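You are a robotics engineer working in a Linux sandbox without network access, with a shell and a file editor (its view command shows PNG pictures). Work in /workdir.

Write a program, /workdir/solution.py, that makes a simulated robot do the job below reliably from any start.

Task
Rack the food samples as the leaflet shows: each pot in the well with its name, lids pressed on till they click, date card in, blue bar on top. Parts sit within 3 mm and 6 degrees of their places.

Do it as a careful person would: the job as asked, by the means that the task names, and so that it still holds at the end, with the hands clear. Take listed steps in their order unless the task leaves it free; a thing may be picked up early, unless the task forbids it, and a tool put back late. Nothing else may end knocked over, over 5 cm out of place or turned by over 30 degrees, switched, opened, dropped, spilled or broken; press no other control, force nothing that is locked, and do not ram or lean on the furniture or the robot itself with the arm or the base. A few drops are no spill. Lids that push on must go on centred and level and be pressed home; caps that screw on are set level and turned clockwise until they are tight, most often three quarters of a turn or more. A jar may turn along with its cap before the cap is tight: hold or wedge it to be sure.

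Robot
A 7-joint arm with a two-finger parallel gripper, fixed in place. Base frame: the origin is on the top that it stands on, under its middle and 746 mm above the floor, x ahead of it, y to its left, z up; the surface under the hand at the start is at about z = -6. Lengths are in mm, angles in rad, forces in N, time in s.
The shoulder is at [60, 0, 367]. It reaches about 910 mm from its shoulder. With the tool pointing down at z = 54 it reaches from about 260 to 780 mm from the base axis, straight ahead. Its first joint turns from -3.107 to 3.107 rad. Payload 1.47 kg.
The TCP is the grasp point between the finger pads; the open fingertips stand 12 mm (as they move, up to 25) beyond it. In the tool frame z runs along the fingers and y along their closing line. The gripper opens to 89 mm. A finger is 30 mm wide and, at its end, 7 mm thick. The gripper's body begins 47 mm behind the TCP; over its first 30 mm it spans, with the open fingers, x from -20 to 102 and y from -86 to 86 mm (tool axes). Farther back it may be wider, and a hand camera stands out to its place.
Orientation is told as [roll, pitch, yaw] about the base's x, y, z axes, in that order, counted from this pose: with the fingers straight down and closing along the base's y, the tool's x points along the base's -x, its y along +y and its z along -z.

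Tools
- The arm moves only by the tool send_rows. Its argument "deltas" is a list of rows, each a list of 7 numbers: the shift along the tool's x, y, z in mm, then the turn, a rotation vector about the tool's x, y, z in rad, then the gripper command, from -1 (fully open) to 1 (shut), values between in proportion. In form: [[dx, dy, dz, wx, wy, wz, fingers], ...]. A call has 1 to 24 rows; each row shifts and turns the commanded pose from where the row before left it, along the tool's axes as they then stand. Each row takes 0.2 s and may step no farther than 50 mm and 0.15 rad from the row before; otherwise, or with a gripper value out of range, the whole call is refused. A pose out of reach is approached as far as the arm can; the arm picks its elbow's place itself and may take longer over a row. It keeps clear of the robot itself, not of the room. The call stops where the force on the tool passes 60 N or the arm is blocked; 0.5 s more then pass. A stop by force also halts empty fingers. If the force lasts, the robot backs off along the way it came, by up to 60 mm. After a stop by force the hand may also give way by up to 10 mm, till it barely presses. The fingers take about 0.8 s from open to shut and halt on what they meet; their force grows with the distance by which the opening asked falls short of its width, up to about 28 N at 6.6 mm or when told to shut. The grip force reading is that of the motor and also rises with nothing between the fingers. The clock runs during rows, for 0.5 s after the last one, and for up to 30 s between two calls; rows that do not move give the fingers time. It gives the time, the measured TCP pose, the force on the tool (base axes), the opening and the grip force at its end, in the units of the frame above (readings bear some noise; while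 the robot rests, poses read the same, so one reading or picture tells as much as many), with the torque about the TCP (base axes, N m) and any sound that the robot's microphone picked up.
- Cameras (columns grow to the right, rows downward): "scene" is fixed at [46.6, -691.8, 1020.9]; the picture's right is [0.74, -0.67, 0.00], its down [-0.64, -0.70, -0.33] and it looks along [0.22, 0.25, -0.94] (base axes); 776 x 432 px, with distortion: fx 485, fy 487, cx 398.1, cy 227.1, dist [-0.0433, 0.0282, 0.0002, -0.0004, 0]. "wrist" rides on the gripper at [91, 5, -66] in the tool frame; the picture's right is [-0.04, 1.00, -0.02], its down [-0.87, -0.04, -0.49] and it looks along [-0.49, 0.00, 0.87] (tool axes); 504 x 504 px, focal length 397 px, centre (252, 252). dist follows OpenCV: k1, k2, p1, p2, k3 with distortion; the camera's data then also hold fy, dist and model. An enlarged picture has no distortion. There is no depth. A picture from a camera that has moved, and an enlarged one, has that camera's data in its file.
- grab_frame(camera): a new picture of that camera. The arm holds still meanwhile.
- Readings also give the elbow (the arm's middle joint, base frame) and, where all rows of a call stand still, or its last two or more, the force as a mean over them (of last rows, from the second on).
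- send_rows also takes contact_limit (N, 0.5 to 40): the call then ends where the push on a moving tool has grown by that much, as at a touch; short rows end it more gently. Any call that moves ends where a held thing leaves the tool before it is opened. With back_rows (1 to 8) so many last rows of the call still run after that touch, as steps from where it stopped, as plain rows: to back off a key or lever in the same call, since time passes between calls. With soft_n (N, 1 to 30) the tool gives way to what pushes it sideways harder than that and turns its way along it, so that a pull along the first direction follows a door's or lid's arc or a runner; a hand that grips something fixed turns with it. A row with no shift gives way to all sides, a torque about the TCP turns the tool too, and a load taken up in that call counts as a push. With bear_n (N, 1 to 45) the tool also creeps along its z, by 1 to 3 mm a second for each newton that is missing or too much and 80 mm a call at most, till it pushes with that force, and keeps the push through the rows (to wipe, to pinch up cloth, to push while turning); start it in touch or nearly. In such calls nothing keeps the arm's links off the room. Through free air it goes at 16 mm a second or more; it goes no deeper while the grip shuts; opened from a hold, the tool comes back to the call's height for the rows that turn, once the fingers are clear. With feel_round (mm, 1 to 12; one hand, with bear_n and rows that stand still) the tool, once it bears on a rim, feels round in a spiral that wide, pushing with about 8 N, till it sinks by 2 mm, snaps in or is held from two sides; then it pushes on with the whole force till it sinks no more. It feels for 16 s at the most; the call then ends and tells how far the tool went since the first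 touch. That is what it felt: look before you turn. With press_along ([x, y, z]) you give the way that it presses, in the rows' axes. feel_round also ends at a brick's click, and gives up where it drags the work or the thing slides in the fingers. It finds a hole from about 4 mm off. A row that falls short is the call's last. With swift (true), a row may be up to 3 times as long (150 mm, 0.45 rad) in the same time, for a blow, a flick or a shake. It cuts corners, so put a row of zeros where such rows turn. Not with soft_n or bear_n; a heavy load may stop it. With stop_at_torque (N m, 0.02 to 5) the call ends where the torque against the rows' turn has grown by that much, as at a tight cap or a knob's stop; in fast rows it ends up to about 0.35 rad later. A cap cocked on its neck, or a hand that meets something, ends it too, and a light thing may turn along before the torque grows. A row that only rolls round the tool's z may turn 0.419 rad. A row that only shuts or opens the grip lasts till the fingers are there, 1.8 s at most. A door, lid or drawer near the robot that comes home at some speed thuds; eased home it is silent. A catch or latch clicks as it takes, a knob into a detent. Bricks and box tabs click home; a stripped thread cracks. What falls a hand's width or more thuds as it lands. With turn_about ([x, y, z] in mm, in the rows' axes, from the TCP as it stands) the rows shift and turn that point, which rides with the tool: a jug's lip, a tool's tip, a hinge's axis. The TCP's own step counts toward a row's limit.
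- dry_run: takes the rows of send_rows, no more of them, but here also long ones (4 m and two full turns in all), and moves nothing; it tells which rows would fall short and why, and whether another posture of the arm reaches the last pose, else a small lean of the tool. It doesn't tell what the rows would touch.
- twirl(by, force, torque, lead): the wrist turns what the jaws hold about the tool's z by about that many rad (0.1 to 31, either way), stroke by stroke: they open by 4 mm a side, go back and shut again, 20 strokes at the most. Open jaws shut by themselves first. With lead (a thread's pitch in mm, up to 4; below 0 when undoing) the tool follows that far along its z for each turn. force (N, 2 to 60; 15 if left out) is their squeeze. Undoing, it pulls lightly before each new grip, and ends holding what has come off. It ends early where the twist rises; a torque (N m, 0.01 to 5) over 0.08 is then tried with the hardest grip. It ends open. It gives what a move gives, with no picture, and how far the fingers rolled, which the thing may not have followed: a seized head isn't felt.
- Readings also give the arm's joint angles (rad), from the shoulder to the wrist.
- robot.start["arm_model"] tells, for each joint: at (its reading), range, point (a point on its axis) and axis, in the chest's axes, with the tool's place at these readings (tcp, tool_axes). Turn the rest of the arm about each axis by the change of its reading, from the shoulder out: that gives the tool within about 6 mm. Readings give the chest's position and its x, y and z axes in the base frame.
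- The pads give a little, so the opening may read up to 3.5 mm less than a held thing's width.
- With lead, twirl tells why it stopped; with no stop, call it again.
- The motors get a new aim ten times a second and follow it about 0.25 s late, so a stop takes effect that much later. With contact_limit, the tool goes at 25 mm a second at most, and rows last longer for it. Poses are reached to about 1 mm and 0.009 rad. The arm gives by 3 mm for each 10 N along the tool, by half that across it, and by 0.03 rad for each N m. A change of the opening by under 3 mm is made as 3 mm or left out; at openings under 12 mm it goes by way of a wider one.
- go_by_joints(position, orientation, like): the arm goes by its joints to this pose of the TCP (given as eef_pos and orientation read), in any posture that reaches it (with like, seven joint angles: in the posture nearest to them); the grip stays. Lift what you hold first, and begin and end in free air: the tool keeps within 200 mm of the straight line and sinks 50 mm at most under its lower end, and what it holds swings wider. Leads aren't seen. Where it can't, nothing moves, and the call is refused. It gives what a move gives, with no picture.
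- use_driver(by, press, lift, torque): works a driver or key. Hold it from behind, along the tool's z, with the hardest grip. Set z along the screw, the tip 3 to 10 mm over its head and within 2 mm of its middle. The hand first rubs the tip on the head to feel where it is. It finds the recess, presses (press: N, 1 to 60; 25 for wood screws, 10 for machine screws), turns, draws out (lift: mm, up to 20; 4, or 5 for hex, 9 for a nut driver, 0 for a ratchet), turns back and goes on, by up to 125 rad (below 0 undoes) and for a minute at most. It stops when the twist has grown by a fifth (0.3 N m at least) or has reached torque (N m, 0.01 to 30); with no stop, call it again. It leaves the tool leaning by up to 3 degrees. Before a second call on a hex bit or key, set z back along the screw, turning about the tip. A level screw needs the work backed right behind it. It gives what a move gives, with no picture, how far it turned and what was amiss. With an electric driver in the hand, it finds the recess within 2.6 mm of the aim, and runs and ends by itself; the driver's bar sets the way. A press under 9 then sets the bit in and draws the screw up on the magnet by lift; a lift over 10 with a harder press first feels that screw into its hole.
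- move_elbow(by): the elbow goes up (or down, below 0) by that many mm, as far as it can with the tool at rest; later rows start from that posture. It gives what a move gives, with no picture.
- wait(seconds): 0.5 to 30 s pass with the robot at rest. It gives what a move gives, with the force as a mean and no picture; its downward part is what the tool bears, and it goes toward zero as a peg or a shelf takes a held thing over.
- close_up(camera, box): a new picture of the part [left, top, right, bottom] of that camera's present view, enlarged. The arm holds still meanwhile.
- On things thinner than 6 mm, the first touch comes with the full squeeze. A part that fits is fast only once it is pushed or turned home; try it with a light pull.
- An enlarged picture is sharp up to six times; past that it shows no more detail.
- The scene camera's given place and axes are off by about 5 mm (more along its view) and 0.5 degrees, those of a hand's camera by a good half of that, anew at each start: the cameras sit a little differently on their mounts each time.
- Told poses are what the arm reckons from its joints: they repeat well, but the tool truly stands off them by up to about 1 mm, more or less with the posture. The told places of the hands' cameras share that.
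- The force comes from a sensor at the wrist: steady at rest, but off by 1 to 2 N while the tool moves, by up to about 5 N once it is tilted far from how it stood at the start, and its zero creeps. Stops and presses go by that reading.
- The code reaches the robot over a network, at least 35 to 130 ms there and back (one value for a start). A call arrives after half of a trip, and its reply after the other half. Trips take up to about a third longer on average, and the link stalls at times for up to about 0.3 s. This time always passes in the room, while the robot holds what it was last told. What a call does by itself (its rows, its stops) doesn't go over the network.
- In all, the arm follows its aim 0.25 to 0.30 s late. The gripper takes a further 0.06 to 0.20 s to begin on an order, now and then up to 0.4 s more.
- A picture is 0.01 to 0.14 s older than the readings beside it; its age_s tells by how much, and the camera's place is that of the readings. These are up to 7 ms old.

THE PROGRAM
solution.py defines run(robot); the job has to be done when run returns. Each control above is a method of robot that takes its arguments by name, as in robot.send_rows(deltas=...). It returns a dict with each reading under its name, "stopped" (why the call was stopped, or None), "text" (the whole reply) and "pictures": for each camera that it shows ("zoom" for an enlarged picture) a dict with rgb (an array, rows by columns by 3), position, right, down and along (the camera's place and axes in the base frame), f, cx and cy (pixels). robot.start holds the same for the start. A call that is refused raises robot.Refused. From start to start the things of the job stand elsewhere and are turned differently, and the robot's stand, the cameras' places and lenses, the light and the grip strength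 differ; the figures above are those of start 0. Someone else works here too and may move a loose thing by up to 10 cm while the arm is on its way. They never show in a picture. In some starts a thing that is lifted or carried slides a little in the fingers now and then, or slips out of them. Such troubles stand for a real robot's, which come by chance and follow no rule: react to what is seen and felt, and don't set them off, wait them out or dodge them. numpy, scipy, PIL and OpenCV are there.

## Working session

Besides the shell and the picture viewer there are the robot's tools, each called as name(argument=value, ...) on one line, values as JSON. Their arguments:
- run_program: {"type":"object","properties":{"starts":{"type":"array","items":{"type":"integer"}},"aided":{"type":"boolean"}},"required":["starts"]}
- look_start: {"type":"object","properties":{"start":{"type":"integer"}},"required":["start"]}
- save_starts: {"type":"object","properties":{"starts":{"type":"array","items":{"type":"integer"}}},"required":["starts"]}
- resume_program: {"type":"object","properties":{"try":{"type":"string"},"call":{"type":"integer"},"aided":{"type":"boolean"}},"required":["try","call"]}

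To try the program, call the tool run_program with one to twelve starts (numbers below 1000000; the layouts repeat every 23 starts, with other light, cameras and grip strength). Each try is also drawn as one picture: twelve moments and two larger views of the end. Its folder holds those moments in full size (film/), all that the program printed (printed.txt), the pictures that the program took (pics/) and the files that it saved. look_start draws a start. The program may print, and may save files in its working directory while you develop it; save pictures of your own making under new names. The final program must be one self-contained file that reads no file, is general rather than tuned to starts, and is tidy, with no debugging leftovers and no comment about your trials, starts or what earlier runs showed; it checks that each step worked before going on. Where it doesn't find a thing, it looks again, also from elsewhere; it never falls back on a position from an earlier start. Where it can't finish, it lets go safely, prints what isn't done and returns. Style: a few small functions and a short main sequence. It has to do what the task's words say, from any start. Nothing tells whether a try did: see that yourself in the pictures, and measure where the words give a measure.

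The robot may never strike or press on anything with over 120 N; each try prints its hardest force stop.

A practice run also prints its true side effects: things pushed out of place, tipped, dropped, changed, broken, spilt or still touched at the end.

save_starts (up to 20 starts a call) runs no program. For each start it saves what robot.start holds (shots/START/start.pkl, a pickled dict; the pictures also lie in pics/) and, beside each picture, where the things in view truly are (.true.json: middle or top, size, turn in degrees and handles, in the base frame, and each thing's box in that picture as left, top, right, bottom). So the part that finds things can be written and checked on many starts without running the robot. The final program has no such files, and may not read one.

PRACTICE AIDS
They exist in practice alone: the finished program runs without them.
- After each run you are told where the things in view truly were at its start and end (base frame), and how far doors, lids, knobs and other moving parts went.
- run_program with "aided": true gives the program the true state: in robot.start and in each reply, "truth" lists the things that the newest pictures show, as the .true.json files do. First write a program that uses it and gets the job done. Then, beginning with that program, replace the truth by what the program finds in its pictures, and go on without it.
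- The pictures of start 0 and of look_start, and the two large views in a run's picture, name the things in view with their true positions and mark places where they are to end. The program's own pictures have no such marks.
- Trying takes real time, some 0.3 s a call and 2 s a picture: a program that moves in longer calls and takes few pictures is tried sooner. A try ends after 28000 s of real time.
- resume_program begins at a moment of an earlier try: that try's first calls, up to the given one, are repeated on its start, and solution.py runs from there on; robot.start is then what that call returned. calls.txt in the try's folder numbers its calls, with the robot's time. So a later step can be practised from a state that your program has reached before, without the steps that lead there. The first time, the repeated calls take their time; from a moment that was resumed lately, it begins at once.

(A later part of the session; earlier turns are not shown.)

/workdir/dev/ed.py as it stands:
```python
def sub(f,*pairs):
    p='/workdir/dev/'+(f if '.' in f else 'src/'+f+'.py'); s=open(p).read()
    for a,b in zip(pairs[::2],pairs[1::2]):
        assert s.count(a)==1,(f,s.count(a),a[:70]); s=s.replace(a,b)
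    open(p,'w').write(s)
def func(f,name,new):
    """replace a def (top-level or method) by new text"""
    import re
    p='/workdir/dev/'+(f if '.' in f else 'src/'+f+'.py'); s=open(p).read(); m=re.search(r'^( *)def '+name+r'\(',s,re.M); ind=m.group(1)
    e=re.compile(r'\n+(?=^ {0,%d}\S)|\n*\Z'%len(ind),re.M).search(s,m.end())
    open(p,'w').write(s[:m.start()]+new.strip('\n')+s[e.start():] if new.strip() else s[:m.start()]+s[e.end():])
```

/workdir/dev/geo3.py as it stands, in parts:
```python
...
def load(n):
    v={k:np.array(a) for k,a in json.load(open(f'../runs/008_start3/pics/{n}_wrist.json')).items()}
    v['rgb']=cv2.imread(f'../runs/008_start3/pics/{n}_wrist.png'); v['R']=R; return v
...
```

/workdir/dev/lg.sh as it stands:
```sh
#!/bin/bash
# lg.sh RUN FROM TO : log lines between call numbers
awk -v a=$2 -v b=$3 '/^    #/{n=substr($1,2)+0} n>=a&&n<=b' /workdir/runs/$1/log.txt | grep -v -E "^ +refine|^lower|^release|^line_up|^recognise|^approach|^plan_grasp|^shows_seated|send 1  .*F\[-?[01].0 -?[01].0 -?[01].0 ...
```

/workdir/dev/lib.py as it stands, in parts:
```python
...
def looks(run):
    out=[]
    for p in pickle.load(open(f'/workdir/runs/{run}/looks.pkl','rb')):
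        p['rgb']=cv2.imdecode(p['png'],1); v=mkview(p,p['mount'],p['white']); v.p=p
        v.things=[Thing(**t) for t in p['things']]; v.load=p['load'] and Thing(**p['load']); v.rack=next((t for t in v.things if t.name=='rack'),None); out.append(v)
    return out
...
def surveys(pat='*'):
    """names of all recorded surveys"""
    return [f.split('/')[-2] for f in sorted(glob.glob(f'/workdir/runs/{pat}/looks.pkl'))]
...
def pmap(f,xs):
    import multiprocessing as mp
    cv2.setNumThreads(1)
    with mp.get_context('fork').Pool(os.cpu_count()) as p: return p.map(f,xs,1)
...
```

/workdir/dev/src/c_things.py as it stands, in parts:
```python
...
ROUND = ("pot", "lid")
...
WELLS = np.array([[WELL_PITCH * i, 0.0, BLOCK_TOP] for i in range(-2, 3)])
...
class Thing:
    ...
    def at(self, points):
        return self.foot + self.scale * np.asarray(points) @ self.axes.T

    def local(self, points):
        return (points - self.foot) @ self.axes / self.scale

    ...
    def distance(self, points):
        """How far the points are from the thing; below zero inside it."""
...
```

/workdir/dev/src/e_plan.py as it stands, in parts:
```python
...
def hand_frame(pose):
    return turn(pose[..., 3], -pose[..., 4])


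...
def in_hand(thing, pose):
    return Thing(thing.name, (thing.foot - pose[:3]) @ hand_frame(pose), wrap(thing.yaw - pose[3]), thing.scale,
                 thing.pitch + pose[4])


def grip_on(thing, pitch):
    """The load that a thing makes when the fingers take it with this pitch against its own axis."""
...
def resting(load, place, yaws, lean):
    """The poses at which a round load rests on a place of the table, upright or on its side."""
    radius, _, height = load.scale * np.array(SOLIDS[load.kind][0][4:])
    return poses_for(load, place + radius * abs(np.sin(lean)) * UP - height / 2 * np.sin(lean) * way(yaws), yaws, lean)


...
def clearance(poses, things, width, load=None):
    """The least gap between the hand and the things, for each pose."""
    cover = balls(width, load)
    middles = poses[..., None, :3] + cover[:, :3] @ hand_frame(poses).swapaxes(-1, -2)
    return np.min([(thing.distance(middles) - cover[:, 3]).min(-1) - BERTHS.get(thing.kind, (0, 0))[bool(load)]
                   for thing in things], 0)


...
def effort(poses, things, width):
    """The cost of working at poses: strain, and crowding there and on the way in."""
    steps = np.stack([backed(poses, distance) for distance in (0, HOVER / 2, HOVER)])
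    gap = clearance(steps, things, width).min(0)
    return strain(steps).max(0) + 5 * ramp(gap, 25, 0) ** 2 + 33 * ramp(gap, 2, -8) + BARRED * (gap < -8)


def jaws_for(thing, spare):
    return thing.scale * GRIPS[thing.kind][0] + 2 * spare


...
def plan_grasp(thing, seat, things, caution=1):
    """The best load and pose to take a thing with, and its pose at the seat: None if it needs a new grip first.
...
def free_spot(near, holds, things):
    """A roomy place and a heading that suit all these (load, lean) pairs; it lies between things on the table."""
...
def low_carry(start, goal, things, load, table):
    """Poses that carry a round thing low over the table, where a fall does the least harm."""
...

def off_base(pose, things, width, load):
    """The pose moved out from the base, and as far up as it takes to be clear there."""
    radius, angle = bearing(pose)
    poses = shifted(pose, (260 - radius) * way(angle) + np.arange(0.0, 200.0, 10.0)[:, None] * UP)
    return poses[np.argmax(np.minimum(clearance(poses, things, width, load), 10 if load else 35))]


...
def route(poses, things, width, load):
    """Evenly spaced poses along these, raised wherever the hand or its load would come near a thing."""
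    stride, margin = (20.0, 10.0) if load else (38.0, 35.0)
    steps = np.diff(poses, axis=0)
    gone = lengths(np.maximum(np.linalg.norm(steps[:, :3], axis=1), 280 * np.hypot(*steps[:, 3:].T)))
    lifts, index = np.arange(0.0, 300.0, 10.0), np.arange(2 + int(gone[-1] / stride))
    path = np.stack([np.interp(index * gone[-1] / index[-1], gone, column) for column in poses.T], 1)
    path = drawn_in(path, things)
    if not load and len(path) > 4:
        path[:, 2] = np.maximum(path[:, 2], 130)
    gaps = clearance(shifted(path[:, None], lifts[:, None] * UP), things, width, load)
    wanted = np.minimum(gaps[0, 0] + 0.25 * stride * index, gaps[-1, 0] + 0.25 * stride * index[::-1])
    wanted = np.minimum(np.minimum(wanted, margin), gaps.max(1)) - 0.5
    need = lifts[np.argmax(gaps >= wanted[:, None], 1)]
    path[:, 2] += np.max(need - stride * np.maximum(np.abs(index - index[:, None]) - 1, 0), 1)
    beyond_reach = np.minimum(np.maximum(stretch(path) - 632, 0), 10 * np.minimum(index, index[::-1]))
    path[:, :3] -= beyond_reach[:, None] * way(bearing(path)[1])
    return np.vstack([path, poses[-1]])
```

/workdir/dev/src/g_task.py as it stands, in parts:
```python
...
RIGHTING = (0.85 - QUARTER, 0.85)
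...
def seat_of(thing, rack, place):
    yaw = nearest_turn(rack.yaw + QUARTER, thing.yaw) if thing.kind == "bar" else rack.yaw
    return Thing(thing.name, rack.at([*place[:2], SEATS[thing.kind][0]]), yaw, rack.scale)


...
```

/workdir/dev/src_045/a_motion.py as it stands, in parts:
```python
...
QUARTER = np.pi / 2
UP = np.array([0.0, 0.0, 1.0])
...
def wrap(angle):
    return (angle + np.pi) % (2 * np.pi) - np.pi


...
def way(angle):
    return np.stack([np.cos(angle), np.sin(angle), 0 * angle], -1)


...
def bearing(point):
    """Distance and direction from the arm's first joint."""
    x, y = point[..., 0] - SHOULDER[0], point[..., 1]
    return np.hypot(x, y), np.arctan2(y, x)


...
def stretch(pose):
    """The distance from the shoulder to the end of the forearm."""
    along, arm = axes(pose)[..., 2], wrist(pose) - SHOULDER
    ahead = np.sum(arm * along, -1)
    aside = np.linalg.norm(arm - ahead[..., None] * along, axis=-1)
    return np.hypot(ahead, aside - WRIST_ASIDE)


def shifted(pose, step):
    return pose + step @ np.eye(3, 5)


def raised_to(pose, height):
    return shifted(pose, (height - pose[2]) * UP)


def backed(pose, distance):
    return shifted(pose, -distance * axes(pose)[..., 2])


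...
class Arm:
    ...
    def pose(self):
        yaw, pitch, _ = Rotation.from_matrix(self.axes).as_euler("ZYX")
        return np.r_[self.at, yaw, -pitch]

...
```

```bash
cd /workdir/dev && grep -n -E 'F\[(-?[2-9]|-?[1-9][0-9]|[-0-9.]+ -?[2-9]|[-0-9.]+ -?[1-9][0-9])' ../runs/047_start190/log.txt | awk -F'#' '$2+0>700' | grep -v ' w0\.' | cut -c1-170 | head -20; sed -n '2150,2178p' ../runs/047_start190/log.txt | cut -c1-170 | grep -v refine; cat t50.py
```

```text
2008:    #759 go_b 0  t1299 [263.3 -300.5 362.8] [0.0 0.2 2.19] F[0.0 -2.0 -1.0] w61.0/0 q[-0.4 -0.6 -0.5 2.5 -0.4 1.1 0.3]  
2009:    #760 send 1  t1300 [263.4 -300.8 362.6] [0.0 0.2 2.19] F[0.0 -2.0 -1.0] w61.0/0 q[-0.4 -0.6 -0.5 2.5 -0.4 1.1 0.3]  
2026:    #763 send 1  t1305 [209.2 -351.7 348.9] [-0.0 0.4 2.0] F[0.0 -2.0 -1.0] w61.0/0 q[-0.4 -0.8 -0.7 2.6 -0.7 0.8 0.5]  
2035:    #772 go_b 0  t1315 [430.8 58.9 503.6] [-0.0 0.33 -2.96] F[0.0 -2.0 -1.0] w88.8/0 q[0.2 -0.6 -0.0 2.2 0.0 1.2 -0.0]  
2038:    #775 go_b 0  t1319 [366.4 -248.4 495.2] [0.0 0.48 2.48] F[0.0 -2.0 -1.0] w88.8/0 q[-0.7 -0.6 -0.0 2.3 -0.0 1.0 -0.0]  
2044:    #781 go_b 0  t1327 [46.2 -489.5 494.8] [0.0 0.48 1.56] F[0.0 -2.0 -1.0] w88.8/0 q[-1.6 -0.3 -0.0 2.1 -0.0 0.9 -0.0]  
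2045:    #782 send 1  t1329 [46.2 -489.5 494.8] [0.0 0.48 1.56] F[0.0 -2.0 -1.0] w88.8/0 q[-1.6 -0.3 -0.0 2.1 -0.0 0.9 -0.0]  
2167:    #837 send 1  t1454 [386.8 -215.7 33.0] [-0.0 -0.72 -2.09] F[1.0 -2.0 -1.0] w43.3/0 q[-0.3 0.6 0.0 2.3 -1.1 0.8 -0.4]  STOP stopped in row 1: the held thing left 
2376:    #907 send 4  t1587 [381.7 -200.7 49.0] [-0.0 -0.72 -1.31] F[0.0 -2.0 -1.0] w47.7/18 q[-0.9 0.5 0.5 2.6 -2.0 0.9 -0.3]  
2387:    #914 send 15  t1605 [370.3 -154.3 86.2] [0.0 -0.72 -1.31] F[0.0 -2.0 -2.0] w71.0/0 q[-1.1 0.4 0.9 2.7 -1.9 0.9 -0.4]  
2389:    #915 send 1  t1606 [371.1 -161.2 78.0] [0.0 -0.72 -1.31] F[0.0 -2.0 -1.0] w71.0/0 q[-1.1 0.4 0.8 2.7 -1.9 0.9 -0.4]  
2390:    #916 send 13 {'contact_limit': 8.0} t1610 [381.6 -199.1 33.8] [0.0 -0.72 -1.31] F[0.0 -2.0 -1.0] w71.0/0 q[-1.1 0.6 0.7 2.6 -2.1 1.0 -0.3]  
2393:    #918 send 4  t1612 [377.4 -185.1 54.0] [0.0 -0.72 -1.31] F[1.0 -2.0 -1.0] w48.1/18 q[-1.1 0.5 0.7 2.6 -2.0 1.0 -0.4]  
2508:    #967 go_b 0  t1696 [306.6 -300.9 345.2] [0.0 0.47 2.28] F[0.0 -2.0 -1.0] w24.8/0 q[-0.1 -0.8 -0.7 2.7 -0.8 0.8 0.6]  
2515:    #970 send 1  t1699 [306.2 -301.3 345.1] [0.0 0.47 2.28] F[1.0 -2.0 -2.0] w88.8/0 q[-0.1 -0.8 -0.7 2.7 -0.8 0.8 0.6]  
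2637:    #998 go_b 0  t1755 [449.6 -263.0 495.5] [-0.0 0.47 2.57] F[1.0 -2.0 -2.0] w88.8/0 q[-0.6 -0.4 0.0 2.1 0.0 0.9 -0.0]  
2640:    #1001 go_b 0  t1757 [323.8 -613.5 487.7] [0.0 0.64 1.99] F[0.0 -2.0 -2.0] w88.8/0 q[-0.9 0.2 -0.3 1.6 0.1 0.7 -0.1]  
2641:    #1002 send 1  t1758 [324.6 -613.2 488.7] [-0.0 0.64 1.99] F[0.0 -2.0 -2.0] w88.8/0 q[-0.9 0.2 -0.3 1.6 0.1 0.7 -0.1]  
2644:    #1005 send 1  t1761 [-39.1 -631.9 494.9] [-0.0 0.48 1.43] F[0.0 -2.0 -2.0] w88.8/0 q[-1.7 0.2 -0.1 1.5 0.0 1.0 -0.0]  
2788:    #1007 send 1  t1792 [-39.1 -631.8 494.9] [-0.0 0.48 1.43] F[0.0 -2.0 -2.0] w88.8/0 q[-1.7 0.2 -0.1 1.5 0.0 1.0 -0.0]  
set_down
    #826 send 24  t1429 [364.0 -254.4 62.7] [0.0 0.85 -2.09] F[-0.0 -1.0 -1.0] w47.7/18 q[-2.1 1.2 1.0 2.2 -0.5 0.9 -1.8]  
lower
    #827 send 16 {'contact_limit': 4.0} t1433 [363.9 -253.6 30.4] [0.0 0.85 -2.09] F[-0.0 -1.0 -0.0] w47.7/18 q[-2.1 1.3 1.0 2.1 -0.5 0.8 -1.9]  STOP stopped in row 16: t
  -> above 0.0
release
    #828 send 1  t1434 [363.8 -253.5 30.5] [0.0 0.85 -2.09] F[-0.0 -0.0 -0.0] w61.0/0 q[-2.1 1.3 1.0 2.1 -0.5 0.8 -1.9]  
    #829 send 5  t1436 [338.4 -299.4 76.7] [0.0 0.85 -2.09] F[0.0 -1.0 -2.0] w61.0/0 q[-2.2 1.2 1.1 2.0 -0.4 1.0 -1.9]  
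    #830 send 1  t1436 [338.5 -299.0 76.4] [0.0 0.85 -2.09] F[-0.0 -1.0 -2.0] w61.0/0 q[-2.2 1.2 1.1 2.0 -0.4 1.0 -1.9]  
    #831 send 1  t1438 [338.5 -299.0 76.3] [0.0 0.85 -2.09] F[-0.0 -1.0 -2.0] w71.0/0 q[-2.2 1.2 1.1 2.0 -0.4 1.0 -1.9]  
    #832 send 19  t1442 [407.8 -374.3 344.6] [-0.0 -0.0 2.32] F[0.0 -1.0 -1.0] w71.0/0 q[-1.9 0.3 1.2 1.8 -0.3 1.2 0.2]  
    #833 go_b 0  t1444 [485.1 -281.0 345.4] [0.0 0.0 2.56] F[1.0 -1.0 -1.0] w71.0/0 q[-0.6 0.1 -0.0 1.8 0.0 1.2 -0.0]  
    #834 send 16  t1448 [410.4 -176.1 86.1] [0.0 -0.72 -2.09] F[1.0 -1.0 -2.0] w71.0/0 q[-0.2 0.5 0.1 2.3 -0.9 0.9 -0.4]  
reach_round lid
    #835 send 1  t1449 [406.5 -181.6 78.2] [0.0 -0.72 -2.09] F[0.0 -1.0 -2.0] w71.0/0 q[-0.2 0.5 0.1 2.3 -0.9 0.9 -0.4]  
    #836 send 12 {'contact_limit': 8.0} t1452 [387.3 -215.8 33.3] [0.0 -0.72 -2.1] F[1.0 -1.0 -2.0] w71.0/0 q[-0.3 0.6 0.0 2.3 -1.1 0.8 -0.3]  
take lid lid
    #837 send 1  t1454 [386.8 -215.7 33.0] [-0.0 -0.72 -2.09] F[1.0 -2.0 -1.0] w43.3/0 q[-0.3 0.6 0.0 2.3 -1.1 0.8 -0.4]  STOP stopped in row 1: the held thing left the t
!! TROUBLE in take the lid is not between the fingers
recover
    #838 send 1  t1455 [386.9 -215.8 32.8] [-0.0 -0.72 -2.09] F[1.0 -1.0 -1.0] w55.1/0 q[-0.3 0.6 0.0 2.3 -1.1 0.8 -0.4]  
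    #839 send 3  t1456 [399.8 -193.2 62.8] [-0.0 -0.72 -2.08] F[1.0 -1.0 -1.0] w55.1/0 q[-0.3 0.5 0.1 2.3 -1.0 0.9 -0.4]  
    #840 send 1  t1457 [399.9 -193.2 62.8] [-0.0 -0.72 -2.08] F[1.0 -1.0 -1.0] w55.1/0 q[-0.3 0.5 0.1 2.3 -1.0 0.9 -0.4]  
search rack
    #841 send 16  t1461 [502.9 -252.1 345.5] [0.0 -0.0 2.63] F[0.0 -1.0 -1.0] w55.1/0 q[-0.5 0.1 -0.0 1.8 0.0 1.2 -0.0]  
    #842 go_b 0  t1463 [262.8 -300.4 362.3] [-0.0 0.2 2.18] F[0.0 -1.0 -1.0] w55.1/0 q[-0.4 -0.6 -0.5 2.5 -0.4 1.0 0.3]  
    #843 send 1  t1464 [263.0 -300.6 362.6] [-0.0 0.2 2.18] F[0.0 -1.0 -1.0] w55.1/0 q[-0.4 -0.6 -0.5 2.5 -0.4 1.0 0.3]  
      moved date card [346.0, -331.0, 59.0] [350.0, -383.0, 21.0] tilt 108
      moved card stand [343.0, -332.0, 12.0] [379.0, -362.0, 12.0] tilt 0
"""kinematic dry run of the whole job: least clearances of all commanded paths. usage: t50.py ROUNDS"""
import lib,collections,traceback
from lib import *
lib.L=lambda *a:0; lib._f=lib._err=lambda *a:0; lib._S={'truth':[]}
class FArm(Arm):
    def __init__(s): s.width=FULL_OPEN; s.sounds=''; s.reply={'opening':FULL_OPEN,'stopped':None,'joint angles':[0]*7,'ft_force':[0,0,0],'heard':'snap'}; s.put(np.r_[500,0,500,0,0.]); s.log=[]
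    def put(s,p): s.at=s.aim=p[:3].copy(); s.axes=s.aim_axes=axes(p)
    def send(s,poses,pace=40,**o):
        P=np.vstack([s.pose,poses]); P[:,3]=np.unwrap(P[:,3])
        Q=np.vstack([np.linspace(a,b,3+int(np.linalg.norm(a[:3]-b[:3])/8))[1:] for a,b in zip(P,P[1:])]); b=s.bench
        who='>'.join([f.name for f in traceback.extract_stack() if f.name in('approach','reach_round','take','release','set_down','insert','press','steady','look_down','ease_elbow','unwind','lower')])
        for t in b.things:
            if t is b.target and ('reach' in who or 'release' in who or 'press' in who or 'steady' in who): continue
            c=clearance(Q,[t],s.reply['opening']); s.log.append((c.min(),who,t.kind,b.target.kind,Q[np.argmin(c)].round(1)))
        s.log.append((650-stretch(Q).max(),who,'FAR',b.target.kind,Q[np.argmax(stretch(Q))].round(1)))
        s.log.append((stretch(Q).min()-150,who,'NEAR',b.target.kind,Q[np.argmin(stretch(Q))].round(1)))
        s.put(P[-1])
        if 'press' in who: s.sounds+='snap'
    def stay(s,*a,**k): pass
    def unwind(s,p): s.send(sweep(s.pose,p)[1:]); s.reply['joint angles'][2]=0
    def grip(s,w):
        s.width=w; s.reply['opening']=w+3 if sys._getframe(1).f_code.co_name=='take' else w; return s.reply['opening']
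def one(job):
    run,seed=job; rng=np.random.default_rng(seed*1000+int(run[9:]))
    p=next(p for p in pickle.load(open(f'/workdir/runs/{run}/looks.pkl','rb')) if len(p['things'])>15)
    b=Bench.__new__(Bench); b.arm=FArm(); b.arm.bench=b; b.things=[Thing(**t) for t in p['things']]; b.rack,=b.named('rack'); b.held=b.load=None
    b.eye,b.gaze=np.array([91,5,-66.]),np.array([-.49,0,.87]); b.look=lambda:None
    def recognise(bench,t,views,least=None):
        if seed and least and t.kind in ROUND and rng.random()<.25:
            for _ in range(30):
                f=t.foot+rng.uniform(50,100)*way(rng.uniform(0,7))
                if room_at(f+5*UP,bench.besides(t))>45 and room_at(f+80*UP,bench.besides(t))>20: t.foot=f; return False
        b.arm.reply['joint angles'][2]=1.0*(rng.random()<.15)
        return True
    def lower(bench,pose,*a): bench.arm.send(pose)
    lib.recognise=recognise; lib.lower=lower; lib.is_hollow=lambda *a:False; lib.is_in_place=lib.shows_seated=lambda *a:True; lib.follow_rack=lambda *a:1
    lib.held_lid=lib.held_card=lambda t,v:t
    lib.as_seated=lambda bench,t,pl,v:(t.nudged([0,3*(rng.random()<.5),0,0,0,0]),t,1)
    try:
        for f,w in zip(FOODS,WELLS): b.target,=b.named(f); rack_up(b,b.target,w)
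        for f,l in zip(FOODS,rng.permutation(b.named('lid'))): b.target=l; close_pot(b,*b.named(f),l)
        search(b,b.rack); b.target,=b.named('card'); rack_up(b,b.target,SLOT); steady(b,b.target,1.5)
        b.target,=b.named('bar'); rack_up(b,b.target,WELLS[2]); b.target,=b.named('card'); steady(b,b.target,2.9); search(b,b.rack)
    except Trouble as e: b.arm.log.append((-99,str(e)[:10],'-',b.target.kind,np.r_[b.target.foot,bearing(b.target.foot)[0]].round()))
    return [(*r,f'L{int(run[9:])%23}.{seed}') for r in b.arm.log if r[0]<(12 if r[2] in('card','leaflet','wall') else 4)]
if __name__=='__main__':
    runs={int(r[9:])%23:r for r in surveys('03[6-9]_*')+surveys('040_*')}
    R=sum(pmap(one,[(r,s) for s in range(*map(int,sys.argv[1:])) for r in runs.values()]),[]); G=collections.defaultdict(list)
    for r in R: G[r[1:4]].append(r)
    print(len(runs),'layouts')
    for k,v in sorted(G.items(),key=lambda kv:min(r[0] for r in kv[1]))[:32]:
        w=min(v,key=lambda r:r[0]); print(round(w[0]),*k,len(v),w[5],*w[4].tolist())
```

```bash
cd /workdir/dev && cat > t72.py <<'E'
# RUN FROM TO : model clearance of logged poses
import re
from lib import *
run,a,b=sys.argv[1],int(sys.argv[2]),int(sys.argv[3])
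P=pickle.load(open(f'/workdir/runs/{run}/looks.pkl','rb')); th=[Thing(**t) for t in [p for p in P if p['call']<=a][-1]['things']]
for l in open(f'/workdir/runs/{run}/log.txt'):
    m=re.match(r'\s+#(\d+) .* t\d+ \[([^]]*)\] \[([^]]*)\] F\[([^]]*)\] w([\d.]+)/\S+ (q\[[^]]*\])',l)
    if m and a<=int(m[1])<=b and 'send 1 ' not in l:
        o=np.array(m[3].split(),float); pose=np.r_[np.array(m[2].split(),float),o[2]+np.pi,o[1]]
        if pose[2]<200: print(m[1],pose.round(2),m[4],m[6],[(t.name,round(float(c))) for t in th if t.kind not in ROUND and (c:=clearance(pose,[t],float(m[5])))<45])
E
python3 t72.py 047_start190 820 840; python3 t72.py 047_start176 212 238
```

```text
821 [ 403.   -189.     80.7     1.05   -0.72] 1.0 -1.0 -1.0 q[-0.9 0.6 0.7 2.3 -1.2 1.2 -0.3] [('leaflet', 41)]
823 [ 379.3  -228.6    28.1     1.05   -0.72] 1.0 -1.0 -1.0 q[-0.9 0.7 0.6 2.2 -1.4 1.1 -0.2] [('rack', 34), ('leaflet', 26)]
825 [ 386.1  -216.1    49.5     1.05   -0.72] 0.0 -1.0 -1.0 q[-0.9 0.7 0.6 2.3 -1.3 1.1 -0.3] [('leaflet', 34)]
826 [ 364.   -254.4    62.7     1.05    0.85] -0.0 -1.0 -1.0 q[-2.1 1.2 1.0 2.2 -0.5 0.9 -1.8] [('rack', 34), ('stand', 38), ('card', -24)]
827 [ 363.9  -253.6    30.4     1.05    0.85] -0.0 -1.0 -0.0 q[-2.1 1.3 1.0 2.1 -0.5 0.8 -1.9] [('rack', 10), ('stand', 20), ('card', -38)]
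829 [ 338.4  -299.4    76.7     1.05    0.85] 0.0 -1.0 -2.0 q[-2.2 1.2 1.1 2.0 -0.4 1.0 -1.9] [('rack', 24), ('stand', 31), ('card', -8)]
834 [ 410.4  -176.1    86.1     1.05   -0.72] 1.0 -1.0 -2.0 q[-0.2 0.5 0.1 2.3 -0.9 0.9 -0.4] [('leaflet', 41)]
836 [ 387.3  -215.8    33.3     1.04   -0.72] 1.0 -1.0 -2.0 q[-0.3 0.6 0.0 2.3 -1.1 0.8 -0.3] [('rack', 43), ('leaflet', 24)]
839 [ 399.8  -193.2    62.8     1.06   -0.72] 1.0 -1.0 -1.0 q[-0.3 0.5 0.1 2.3 -1.0 0.9 -0.4] [('leaflet', 35)]
212 [354.3  343.7   34.4    2.62   0.  ] -0.0 0.0 0.0 q[0.6 0.6 0.2 2.3 -0.4 0.3 -1.4] [('bar', 44)]
214 [353.5  343.3  104.4    2.62   0.  ] -0.0 -0.0 0.0 q[0.5 0.4 0.4 2.3 -0.3 0.5 -1.5] []
217 [410.1  310.4   74.8    2.62   0.85] -0.0 -1.0 -0.0 q[-0.1 0.9 0.6 1.8 0.2 1.1 -2.4] [('bar', 26)]
219 [363.9  337.2   28.9    2.62   0.85] -0.0 -1.0 -0.0 q[-0.0 1.0 0.6 1.9 0.3 0.9 -2.4] [('rack', 43), ('bar', 23)]
221 [363.7  337.1   64.3    2.62   0.85] -0.0 -1.0 -1.0 q[-0.0 0.9 0.6 1.9 0.3 0.9 -2.3] []
222 [325.8  359.1  114.4    2.62  -0.72] -1.0 0.0 -0.0 q[1.2 0.5 -0.0 2.2 -1.0 0.9 -0.6] []
223 [326.6  358.3   59.2    2.62  -0.72] -1.0 0.0 0.0 q[1.2 0.6 -0.0 2.2 -1.0 0.8 -0.5] []
225 [286.8  382.1  112.2    2.62  -0.72] -1.0 -0.0 0.0 q[1.3 0.5 0.1 2.2 -0.9 1.0 -0.6] []
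228 [335.1  352.3  121.     0.78   0.  ] -1.0 -0.0 0.0 q[0.9 0.3 -0.0 2.3 0.0 0.5 0.1] []
232 [336.3  352.6   51.7    0.79   0.  ] -1.0 0.0 0.0 q[0.9 0.5 -0.0 2.3 0.1 0.3 0.1] []
236 [336.5  352.6   86.8    0.79   0.  ] -0.0 0.0 -1.0 q[0.9 0.4 -0.0 2.3 0.0 0.4 0.1] []
237 [546.5  330.   117.5    1.03   0.  ] -1.0 -0.0 -0.0 q[0.6 0.7 -0.0 1.7 0.0 0.7 -0.4] []
```

```bash
cd /workdir/dev && ls ../shots | head -3; cat > t73.py <<'E'
import re
from lib import *
S=pickle.load(open(sorted(glob.glob('/workdir/shots/*/start.pkl'))[0],'rb')); M=S['arm_model']
if len(sys.argv)<2: print(M); sys.exit()
E
python3 t73.py; python3 t72.py 047_start176 496 528 | cut -c1-150; ls ../runs/047_start176/film | head -20
```

```text
0
1
10
{'at': [-1.5043, -0.21555, 0.08692, 2.53212, 0.02531, 0.82414, 1.70466], 'range': [[-3.05433, 3.05433], [-2.02458, 2.05949], [-3.05433, 3.05433], [-0.05236, 3.15905], [-3.05433, 3.05433], [-1.65806, 3.10669], [-3.05433, 3.05433]], 'point': [[60.0, 0.0, 0.0], [60.0, 0.0, 0.0], [55.8, 62.5, 286.3], [63.8, 11.9, 297.4], [106.4, -289.2, 121.8], [106.4, -289.2, 121.8], [116.6, -364.5, 24.8]], 'axis': [[0.0, 0.0, 1.0], [0.9978, 0.0664, 0.0], [-0.0142, 0.2135, 0.9768], [0.9884, 0.1507, -0.0186], [0.0982, -0.7276, -0.679], [0.991, 0.1338, 0.0], [0.0, -0.0002, -1.0]], 'slides': [False, False, False, False, False, False, False], 'tcp': [116.6, -364.6, -125.0], 'tool_axes': [[-1.0, -0.0003, 0.0], [-0.0003, 1.0, -0.0002], [0.0, -0.0002, -1.0]]}
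497 [628.3  165.2   28.7    1.49  -0.6 ] -1.0 -0.0 0.0 q[0.5 1.1 0.0 1.2 -0.5 1.2 -0.7] [('rack', 35), ('leaflet', 0)]
499 [630.2  186.2   64.5    1.49  -0.6 ] -1.0 -0.0 -0.0 q[0.5 1.1 0.0 1.2 -0.5 1.3 -0.7] [('leaflet', 32)]
500 [482.2  457.1   46.2    2.38  -0.59] -1.0 -0.0 -0.0 q[0.9 1.0 0.1 1.3 -0.8 1.1 -0.9] [('rack', 29), ('bar', 15)]
501 [335.4  308.3   63.9    2.62  -0.58] -1.0 0.0 -0.0 q[1.0 0.5 0.1 2.3 -1.1 0.7 -0.6] []
502 [336.   309.2   28.9    2.61  -0.58] -1.0 0.0 1.0 q[1.0 0.6 0.1 2.3 -1.2 0.7 -0.5] [('bar', 36)]
504 [301.9  327.9   87.9    2.61  -0.58] -1.0 0.0 0.0 q[1.0 0.4 0.2 2.3 -1.0 0.8 -0.6] []
507 [399.5  271.6   75.1    2.62   0.85] -1.0 -1.0 -0.0 q[0.0 0.8 0.4 1.9 0.4 1.1 -2.5] [('rack', 38), ('bar', 24)]
509 [353.7  297.6   29.     2.62   0.85] -1.0 -1.0 -0.0 q[0.1 0.9 0.4 2.0 0.4 0.9 -2.6] [('rack', 33), ('bar', 20)]
511 [353.   297.5   63.9    2.62   0.85] -1.0 -0.0 -1.0 q[0.0 0.8 0.4 2.0 0.5 1.0 -2.5] [('bar', 40)]
512 [315.2  320.   114.2    2.62  -0.72] -1.0 0.0 -0.0 q[1.3 0.4 -0.1 2.3 -1.0 0.8 -0.6] []
513 [316.8  319.1   67.6    2.62  -0.72] -1.0 0.0 0.0 q[1.3 0.5 -0.1 2.3 -1.1 0.8 -0.5] []
515 [275.4  342.3  120.4    2.62  -0.72] -1.0 0.0 1.0 q[1.4 0.4 -0.0 2.3 -0.9 0.9 -0.6] []
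518 [325.7  313.5  121.6    0.79   0.  ] -1.0 0.0 0.0 q[1.0 0.2 -0.1 2.5 0.1 0.5 0.0] []
522 [326.2  313.4   51.     0.79  -0.  ] -1.0 0.0 0.0 q[1.0 0.4 -0.1 2.4 0.2 0.3 -0.0] [('bar', 37)]
526 [326.3  313.2   86.8    0.79   0.  ] -1.0 -0.0 -0.0 q[1.0 0.3 -0.1 2.5 0.1 0.4 -0.0] []
527 [483.   238.   117.6    1.11   0.  ] -1.0 -0.0 -0.0 q[0.7 0.4 -0.2 2.2 0.1 0.6 -0.7] []
00_0s.png
01_36s.png
02_102s.png
03_181s.png
04_258s.png
05_416s.png
06_637s.png
07_874s.png
08_1142s.png
09_1339s.png
10_1573s.png
11_1796s.png
```

```bash
cd /workdir/dev && cat >> t73.py <<'E'
def fk(q):
    R,t=np.eye(3),np.zeros(3); P=[];A=[]
    for p,a,d in zip(np.array(M['point']),np.array(M['axis']),q-M['at']):
        P.append(R@p+t);A.append(R@a); r=Rotation.from_rotvec(a*d).as_matrix(); t=R@(p-r@p)+t; R=R@r
    return np.array(P)+367*UP,np.array(A),R@M['tcp']+t+367*UP
rows=[]
for run in surveys(sys.argv[1]):
    P=pickle.load(open(f'/workdir/runs/{run}/looks.pkl','rb')); best=[]
    for l in open(f'/workdir/runs/{run}/log.txt'):
        m=re.match(r'\s+#(\d+) .* t\d+ \[([^]]*)\] \[([^]]*)\] F\[([^]]*)\] w([\d.]+)/\S+ q\[([^]]*)\]',l)
        if m and abs(float(m[3].split()[1]))>.5 and float(m[2].split()[2])<120 and 'send 1 ' not in l:
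            ps=[p for p in P if p['call']<=int(m[1])]; rack=Thing(**ps[-1]['things'][1]); q=np.array(m[6].split(),float); J,A,tcp=fk(q); J+=np.array(m[2].split(),float)-tcp
            best.append((round(float(min(rack.distance(J[5]),rack.distance(J[6])))),m[1],round(float(rack.distance(J[5]))),round(float(rack.distance(J[6]))),rack.local(J[5]).round().tolist(),rack.local(J[6]).round().tolist(),(A[5]@rack.axes).round(1).tolist()))
    rows+=[(b,run) for b in sorted(best)[:2]]
for b,run in sorted(rows)[:16]: print(run,*b[1:])
E
python3 t73.py '04[4-7]_*'
```

```text
047_start189 712 38 98 [148.0, -38.0, 103.0] [254.0, 6.0, 107.0] [-0.4, 0.9, 0.1]
047_start189 716 51 104 [149.0, -40.0, 122.0] [254.0, 5.0, 126.0] [-0.4, 0.9, 0.1]
044_start166 541 53 105 [163.0, -54.0, 104.0] [260.0, 7.0, 108.0] [-0.5, 0.8, -0.0]
046_start184 763 55 158 [188.0, 25.0, 132.0] [300.0, 64.0, 125.0] [-0.3, 0.9, -0.0]
044_start166 543 57 108 [159.0, -46.0, 125.0] [256.0, 14.0, 128.0] [-0.5, 0.8, -0.1]
047_start186 126 173 68 [101.0, 67.0, 235.0] [157.0, -0.0, 154.0] [-0.2, 0.7, -0.7]
045_start185 807 69 98 [-198.0, -10.0, 148.0] [-131.0, 90.0, 132.0] [-0.8, 0.5, -0.3]
046_start184 767 72 164 [189.0, 23.0, 151.0] [301.0, 64.0, 144.0] [-0.3, 0.9, -0.0]
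044_start165 119 74 132 [-163.0, -65.0, 134.0] [-43.0, -80.0, 156.0] [0.2, 0.9, -0.3]
044_start169 221 74 95 [-138.0, -53.0, 148.0] [-95.0, 68.0, 139.0] [-0.9, 0.3, 0.0]
045_start185 663 183 75 [-145.0, 8.0, 270.0] [-145.0, 43.0, 153.0] [0.5, -0.8, -0.2]
045_start183 636 112 78 [-77.0, 11.0, 163.0] [-186.0, 47.0, 145.0] [-0.2, -0.8, -0.6]
047_start187 406 174 83 [-189.0, 8.0, 256.0] [-225.0, -3.0, 143.0] [-0.5, 0.9, 0.1]
046_start182 433 154 83 [124.0, 19.0, 248.0] [161.0, -63.0, 155.0] [-0.2, 0.7, -0.7]
045_start183 731 182 84 [155.0, 2.0, 260.0] [161.0, 51.0, 155.0] [0.0, -0.9, -0.4]
047_start190 222 119 85 [146.0, 21.0, 205.0] [238.0, 2.0, 129.0] [-0.5, 0.4, -0.7]
```

View /workdir/runs/047_start176/film.png

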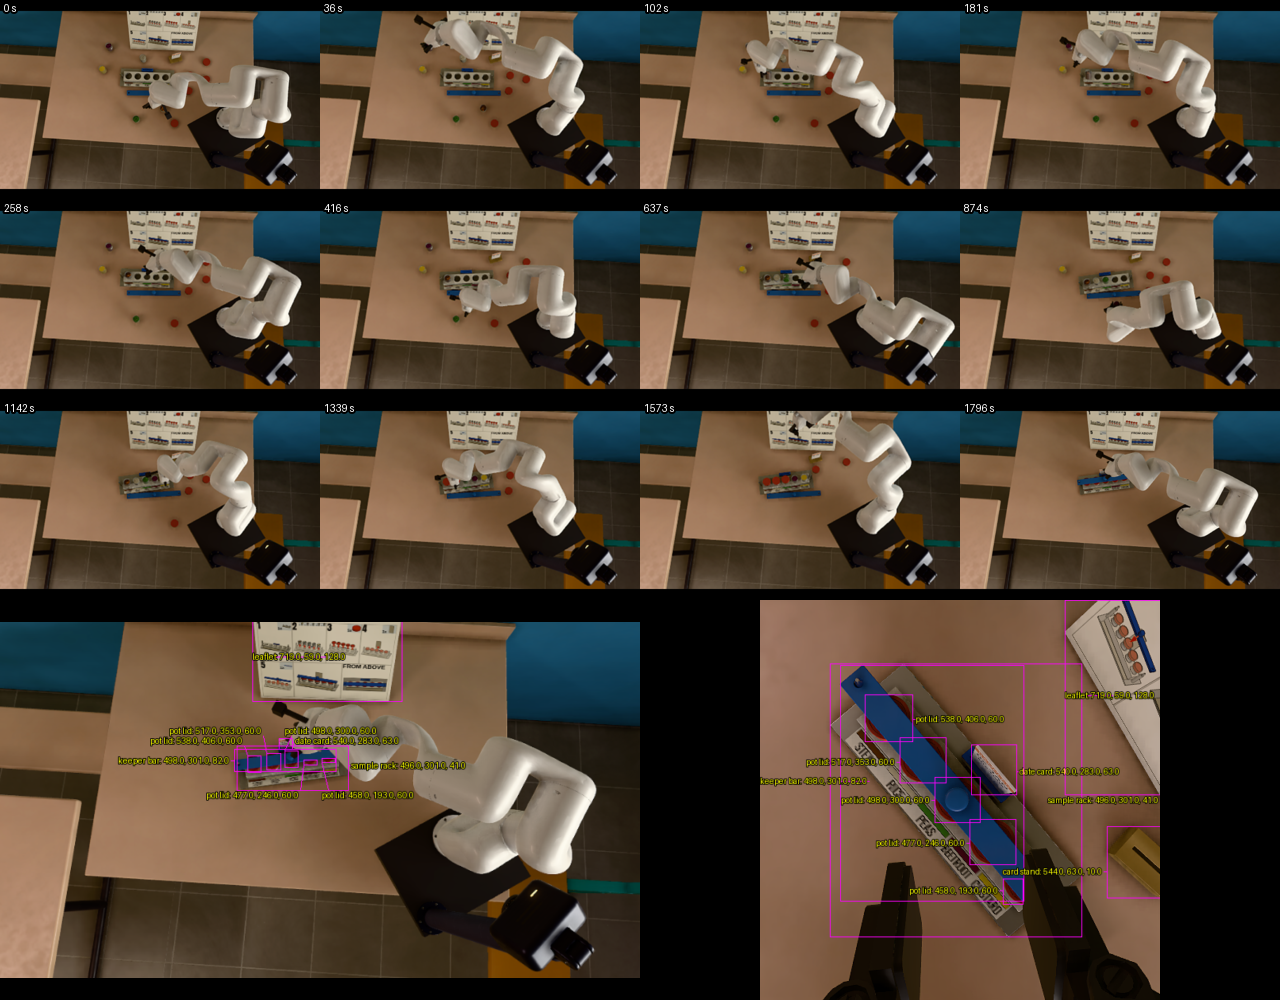

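```bash
cd /workdir/dev && sed -i 's/sorted(best)\[:2\]/sorted(best)[:int(os.environ.get("N",2))]/' t73.py; N=6 python3 t73.py '047_start176'; N=3 python3 t73.py '044_start173'; grep -n 'moved sample rack' ../runs/04[4-7]_*/log.txt | cut -c9-120; grep -E '^    #(712|219|509) ' ../runs/047_start189/log.txt ../runs/047_start176/log.txt | cut -c1-170; ./lg.sh 047_start176 210 238 | grep -E 'moved|look|rack'
```

```text
047_start176 219 157 92 [80.0, -0.0, 231.0] [28.0, -44.0, 126.0] [-0.7, -0.4, 0.5]
047_start176 509 165 98 [99.0, -2.0, 248.0] [60.0, -32.0, 133.0] [-0.9, -0.4, 0.4]
047_start176 644 157 101 [118.0, -9.0, 244.0] [63.0, -36.0, 136.0] [-0.8, -0.4, 0.5]
047_start176 511 186 105 [126.0, -1.0, 275.0] [80.0, -29.0, 163.0] [-0.9, -0.2, 0.4]
047_start176 570 144 108 [-75.0, -2.0, 213.0] [-174.0, 66.0, 180.0] [-0.6, -0.8, 0.1]
047_start176 433 109 156 [-22.0, 71.0, 145.0] [-119.0, 149.0, 148.0] [-0.6, -0.8, 0.2]
044_start173 664 113 89 [100.0, 19.0, 198.0] [57.0, 109.0, 111.0] [-0.3, 0.6, 0.8]
044_start173 677 111 91 [113.0, 43.0, 194.0] [60.0, 122.0, 102.0] [-0.2, 0.7, 0.7]
044_start173 679 127 95 [168.0, 6.0, 226.0] [122.0, 91.0, 135.0] [-0.2, 0.7, 0.7]
044_start169/log.txt:113:      moved sample rack [212.0, -384.0, 41.0] [223.0, -355.0, 41.0] tilt 0
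044_start169/log.txt:6695:      moved sample rack [223.0, -355.0, 41.0] [225.0, -358.0, 41.0] tilt 0
044_start173/log.txt:2129:      moved sample rack [294.0, 318.0, 41.0] [221.0, 339.0, 41.0] tilt 0
047_start176/log.txt:793:      moved sample rack [516.0, 282.0, 41.0] [507.0, 290.0, 41.0] tilt 0
047_start176/log.txt:1435:      moved sample rack [508.0, 290.0, 41.0] [496.0, 300.0, 41.0] tilt 0
../runs/047_start189/log.txt:    #219 go_b 0  t356 [515.1 287.0 407.0] [0.0 -0.22 -2.59] F[-1.0 -0.0 1.0] w88.7/0 q[0.5 0.4 0.0 1.2 -0.0 1.7 0.0]  
../runs/047_start189/log.txt:    #509 send 19  t872 [593.1 92.7 65.2] [-0.0 -0.66 2.1] F[-0.0 -1.0 0.0] w42.9/7 q[0.1 0.9 -0.1 1.5 0.7 1.2 0.6]  
../runs/047_start189/log.txt:    #712 send 13 {'contact_limit': 8.0} t1211 [782.8 377.5 26.3] [0.0 0.9 -2.62] F[-1.0 -0.0 1.0] w74.8/0 q[0.4 1.5 0.1 0.9 -0.0 -0.2 -0.1]  
../runs/047_start176/log.txt:    #219 send 12 {'contact_limit': 8.0} t392 [363.9 337.2 28.9] [0.0 0.85 -0.52] F[-0.0 -1.0 -0.0] w63.7/0 q[-0.0 1.0 0.6 1.9 0.3 0.9 -2.4]  
../runs/047_start176/log.txt:    #509 send 12 {'contact_limit': 8.0} t865 [353.7 297.6 29.0] [0.0 0.85 -0.52] F[-1.0 -1.0 -0.0] w63.7/0 q[0.1 0.9 0.4 2.0 0.4 0.9 -2.6]  
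../runs/047_start176/log.txt:    #712 send 1  t1199 [401.6 134.9 518.3] [0.0 0.18 -2.77] F[-1.0 0.0 0.0] w88.9/0 q[0.4 -0.5 0.0 2.0 0.0 1.4 0.0]  
moved sample rack [516, 282, 41] [507, 290, 41] tilt 0
moved stew sample pot [576, 379, 36] [560, 391, 36] tilt 0
moved rice sample pot [549, 162, 18] [336, 353, 25] tilt 0
look 55 #230
look 56 #234
moved rice sample pot [336, 353, 25] [547, 330, 91] tilt 0
look 57 #239
!! TROUBLE in line_up the rack is not where it was
!! TROUBLE in insert the rack is not where it was
```

```bash
cd /workdir/dev && cat > t74.py <<'E'
from lib import *
P=pickle.load(open('/workdir/runs/047_start176/looks.pkl','rb')); p=[p for p in P if p['call']<=497][-1]; th=[Thing(**t) for t in p['things']]
t=next(t for t in th if t.name=='beetroot'); th.remove(t); rack=th[1]
load=in_hand(t,np.r_[628.3,165.2,28.7,1.49,-.6]); print(load.foot,load.yaw,load.pitch,t.yaw,t.pitch)
load,g,_=plan_grasp(t,seat_of(t,rack,WELLS[3]),th,2); print(load.foot,load.yaw,load.pitch,g)
s,e=np.r_[630.2,186.2,64.5,1.49,-.6],np.r_[335.4,308.3,63.9,2.62,-.58]
R=route(low_carry(s,e,th,load,rack.foot[2]),th,40,load)
for q in R[::2]: print(rack.local(q[:3]).round(),q[3:].round(2),round(clearance(q,[rack],40)),round(clearance(q,[rack],40,load)),rack.local(q[:3]+hand_frame(q)@[92,0,78]).round())
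E
python3 t74.py; ./lg.sh 047_start176 499 502
```

```text
[46.15 -0.94 14.69] 3.104672437117909 0.9466386453079939 4.594672437117909 1.5466386453079939
[41.04  0.   10.43] 0 -2.146638645307994 [628.31 171.86  29.33   7.74  -0.6 ]
[ 39. 156.  68.] [ 1.49 -0.6 ] 50 50 [-74. 111.  80.]
[  0. 154.  67.] [ 1.57 -0.6 ] 53 53 [-109.  101.   80.]
[-29. 140.  50.] [ 1.64 -0.6 ] 26 26 [-134.   79.   63.]
[-54. 117.  50.] [ 1.72 -0.6 ] 5 5 [-154.   48.   63.]
[-73. 105.  70.] [ 1.79 -0.6 ] -8 -8 [-168.   29.   83.]
[-91.  89.  80.] [ 1.85 -0.59] -14 -14 [-180.    8.   94.]
[-113.   61.   70.] [ 1.94 -0.59] 1 1 [-195.  -28.   83.]
[-137.   33.  100.] [ 2.03 -0.59] 26 -3 [-211.  -63.  114.]
[-158.    5.  131.] [ 2.11 -0.59] 20 17 [-223.  -97.  144.]
[-172.  -17.  131.] [ 2.19 -0.59] 24 11 [-230. -124.  144.]
[-169.  -49.  110.] [ 2.27 -0.59] 23 23 [-218. -160.  124.]
[-153.  -86.   70.] [ 2.35 -0.59] 39 33 [-193. -200.   84.]
[-122. -108.   50.] [ 2.41 -0.59] 34 30 [-155. -225.   64.]
[ -84. -121.   50.] [ 2.46 -0.58] 43 42 [-112. -239.   64.]
[ -46. -135.   49.] [ 2.5  -0.58] 53 53 [ -69. -254.   64.]
[  -9. -148.   49.] [ 2.55 -0.58] 65 65 [ -25. -268.   64.]
[  22. -158.   67.] [ 2.58 -0.58] 84 84 [  10. -279.   82.]
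[  60. -166.   67.] [ 2.62 -0.58] 91 91 [  52. -287.   82.]
#499 send 6  t840 [630.2 186.2 64.5] [0 -0.6 -1.65] F[-1 0 0] w40.8/18 q[0.5 1.1 0 1.2 -0.5 1.3 -0.7]  
set_down
#500 send 24  t846 [482.2 457.1 46.2] [0 -0.59 -0.76] F[-1 0 0] w40.8/19 q[0.9 1 0.1 1.3 -0.8 1.1 -0.9]  
#501 send 12  t849 [335.4 308.3 63.9] [-0.01 -0.58 -0.52] F[-1 0 0] w40.8/19 q[1 0.5 0.1 2.3 -1.1 0.7 -0.6]  
#502 send 16 cl4 t853 [336 309.2 28.9] [0 -0.58 -0.53] F[-1 0 1] w40.8/19 q[1 0.6 0.1 2.3 -1.2 0.7 -0.5]  TOUCH 16
-> above -2.8
```

```bash
cd /workdir/dev && cat >> t74.py <<'E'
print([(o.name,round(clearance(s,[o],40,load)),round(clearance(e,[o],40,load))) for o in th])
Q=low_carry(s,e,th,load,rack.foot[2]); print(Q[0],Q[-1])
for q in R[6:13]: print(clearance(shifted(raised_to(q,50),np.arange(0,90,10.)[:,None]*UP),th,40,load).round())
E
python3 t74.py | tail -9
```

```text
[('robot', 427, 123), ('rack', 50, 91), ('leaflet', 25, 329), ('wall', 209, 546), ('lid', 319, 294), ('lid', 377, 79), ('lid', 267, 163), ('lid', 219, 225), ('lid', 297, 363), ('bar', 159, 46), ('custard', 156, 346), ('stand', 80, 254), ('card', 76, 262), ('stew', 67, 183), ('rice', 59, 146), ('peas', 77, 123)]
[630.2  186.2   64.5    1.49  -0.6 ] [335.4  308.3   63.9    2.62  -0.58]
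[ 7.  8. 10. 11. 14. 19. 26. 33. 41.]
[-1. -1. -1.  0.  5. 11. 19. 27. 36.]
[-8. -8. -8. -7. -1.  6. 15. 24. 34.]
[-13. -13. -13. -11.  -5.   4.  13.  23.  32.]
[-15. -15. -15. -13.  -5.   3.  13.  22.  32.]
[-16.  -8.  -4.  -3.   2.   7.  16.  21.  24.]
[-10.  -4.   1.   1.   1.   3.   3.   5.  14.]
```

```bash
cd /workdir/dev && python3 - <<'E'
from ed import *
sub('e_plan','''    gaps = clearance(shifted(path[:, None], lifts[:, None] * UP), things, width, load)
''','''    leeway = 10.0 * np.minimum(index, index[::-1])
    gaps = clearance(within_reach(shifted(path[:, None], lifts[:, None] * UP), leeway[:, None]), things, width, load)
''','''    beyond_reach = np.minimum(np.maximum(stretch(path) - 632, 0), 10 * np.minimum(index, index[::-1]))
    path[:, :3] -= beyond_reach[:, None] * way(bearing(path)[1])
    return np.vstack([path, poses[-1]])''','''    return np.vstack([within_reach(path, leeway), poses[-1]])''','''def off_base(''','''def within_reach(poses, leeway):
    """The poses, moved toward the base by up to the leeway where the arm would be too short."""
    return shifted(poses, -np.clip(stretch(poses) - 632, 0, leeway)[..., None] * way(bearing(poses)[1]))


def off_base(''')
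E
python3 t74.py | sed -n '3,16p'; cat > t75.py <<'E'
# free_spot for righting, in all layouts and stages
import lib
from lib import *
def one(run):
    out=[]; P=pickle.load(open(f'/workdir/runs/{run}/looks.pkl','rb')); rng=np.random.default_rng(int(run[9:]))
    A=[p for p in P if p['tag']=='recognise' and len(p['things'])>16]
    for p,name in ((A[0],'stew'),(A[len(A)//2],'lid')):
        th=[Thing(**t) for t in p['things']]; rack=th[1]; t=[t for t in th if t.name==name][-1]; th.remove(t)
        for near in (t.foot,rack.at([rng.uniform(-150,150),130,0])):
            if name=='lid': loads=[grip_on(t,p) for p in RIGHTING]; holds=[(grip_on(t,0.),0.)]
            else: t.pitch=QUARTER; loads=[grip_on(t,RIGHTING[1])]; holds=[(grip_on(t,QUARTER),QUARTER)]
            holds+=[(l,l.pitch-p) for l in loads for p in RIGHTING]; t0=time.time()
            pl,h=free_spot(np.r_[near[:2],rack.foot[2]],holds,th); dt=time.time()-t0
            Q=[resting(l,pl,h,le) for l,le in holds]
            g=min((clearance(backed(q,d),[o],jaws_for(t,11)),o.name) for q in Q for d in(0,35,70) for o in th)
            out.append((round(sum(effort(q,th,jaws_for(t,8)) for q in Q)),int(run[9:])%23,name,round(g[0]),g[1],round(bearing(pl)[0]),round(float(wrap(h-bearing(pl)[1])),1),round(np.linalg.norm(pl-near)),round(dt,1)))
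    return out
runs={int(r[9:])%23:r for r in surveys('03[6-9]_*')+surveys('040_*')}
R=sorted(sum(pmap(one,list(runs.values())),[]),reverse=True)
for r in R[:14]: print(*r)
print(len(R),'gap pct',np.percentile([r[3] for r in R],[5,25,50]),'dist',np.percentile([r[7] for r in R],[50,90]))
E
python3 t75.py
```

```text
[ 39. 156.  68.] [ 1.49 -0.6 ] 50 50 [-74. 111.  80.]
[  0. 154.  67.] [ 1.57 -0.6 ] 53 53 [-109.  101.   80.]
[-31. 141.  60.] [ 1.64 -0.6 ] 32 32 [-135.   80.   73.]
[-59. 121. 101.] [ 1.72 -0.6 ] 19 19 [-158.   51.  114.]
[-75. 107. 111.] [ 1.79 -0.6 ] 14 14 [-170.   31.  124.]
[-93.  91. 111.] [ 1.85 -0.59] 10 10 [-182.    9.  124.]
[-117.   63.  131.] [ 1.94 -0.59] 41 10 [-199.  -26.  144.]
[-138.   34.  131.] [ 2.03 -0.59] 37 10 [-212.  -62.  144.]
[-158.    5.  131.] [ 2.11 -0.59] 20 17 [-223.  -97.  144.]
[-172.  -17.  131.] [ 2.19 -0.59] 24 11 [-230. -124.  144.]
[-169.  -49.  110.] [ 2.27 -0.59] 23 23 [-218. -160.  124.]
[-153.  -86.   70.] [ 2.35 -0.59] 39 33 [-193. -200.   84.]
[-122. -108.   50.] [ 2.41 -0.59] 34 30 [-155. -225.   64.]
[ -84. -121.   50.] [ 2.46 -0.58] 43 42 [-112. -239.   64.]
38 18 lid -5 rack 553 1.2 152 0.4
38 18 lid -5 rack 553 1.2 87 0.4
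37 0 lid -2 rack 425 2.0 58 0.5
21 22 lid 14 lid 300 1.2 425 0.4
21 22 lid 14 lid 300 1.2 328 0.4
15 15 lid 8 rack 377 -1.2 438 0.5
15 15 lid 8 rack 377 -1.2 298 0.5
15 13 lid -1 rack 611 1.4 39 0.4
14 2 lid 11 rice 390 2.1 159 0.5
14 2 lid 11 rice 390 2.1 108 0.5
10 17 lid 8 rack 450 -1.2 129 0.5
9 8 lid 12 rack 448 -0.9 154 0.4
9 8 lid 12 rack 448 -0.9 86 0.4
8 7 lid 10 rack 482 -0.8 169 0.5
92 gap pct [ 0.55 11.   16.5 ] dist [280.5 430.6]
```

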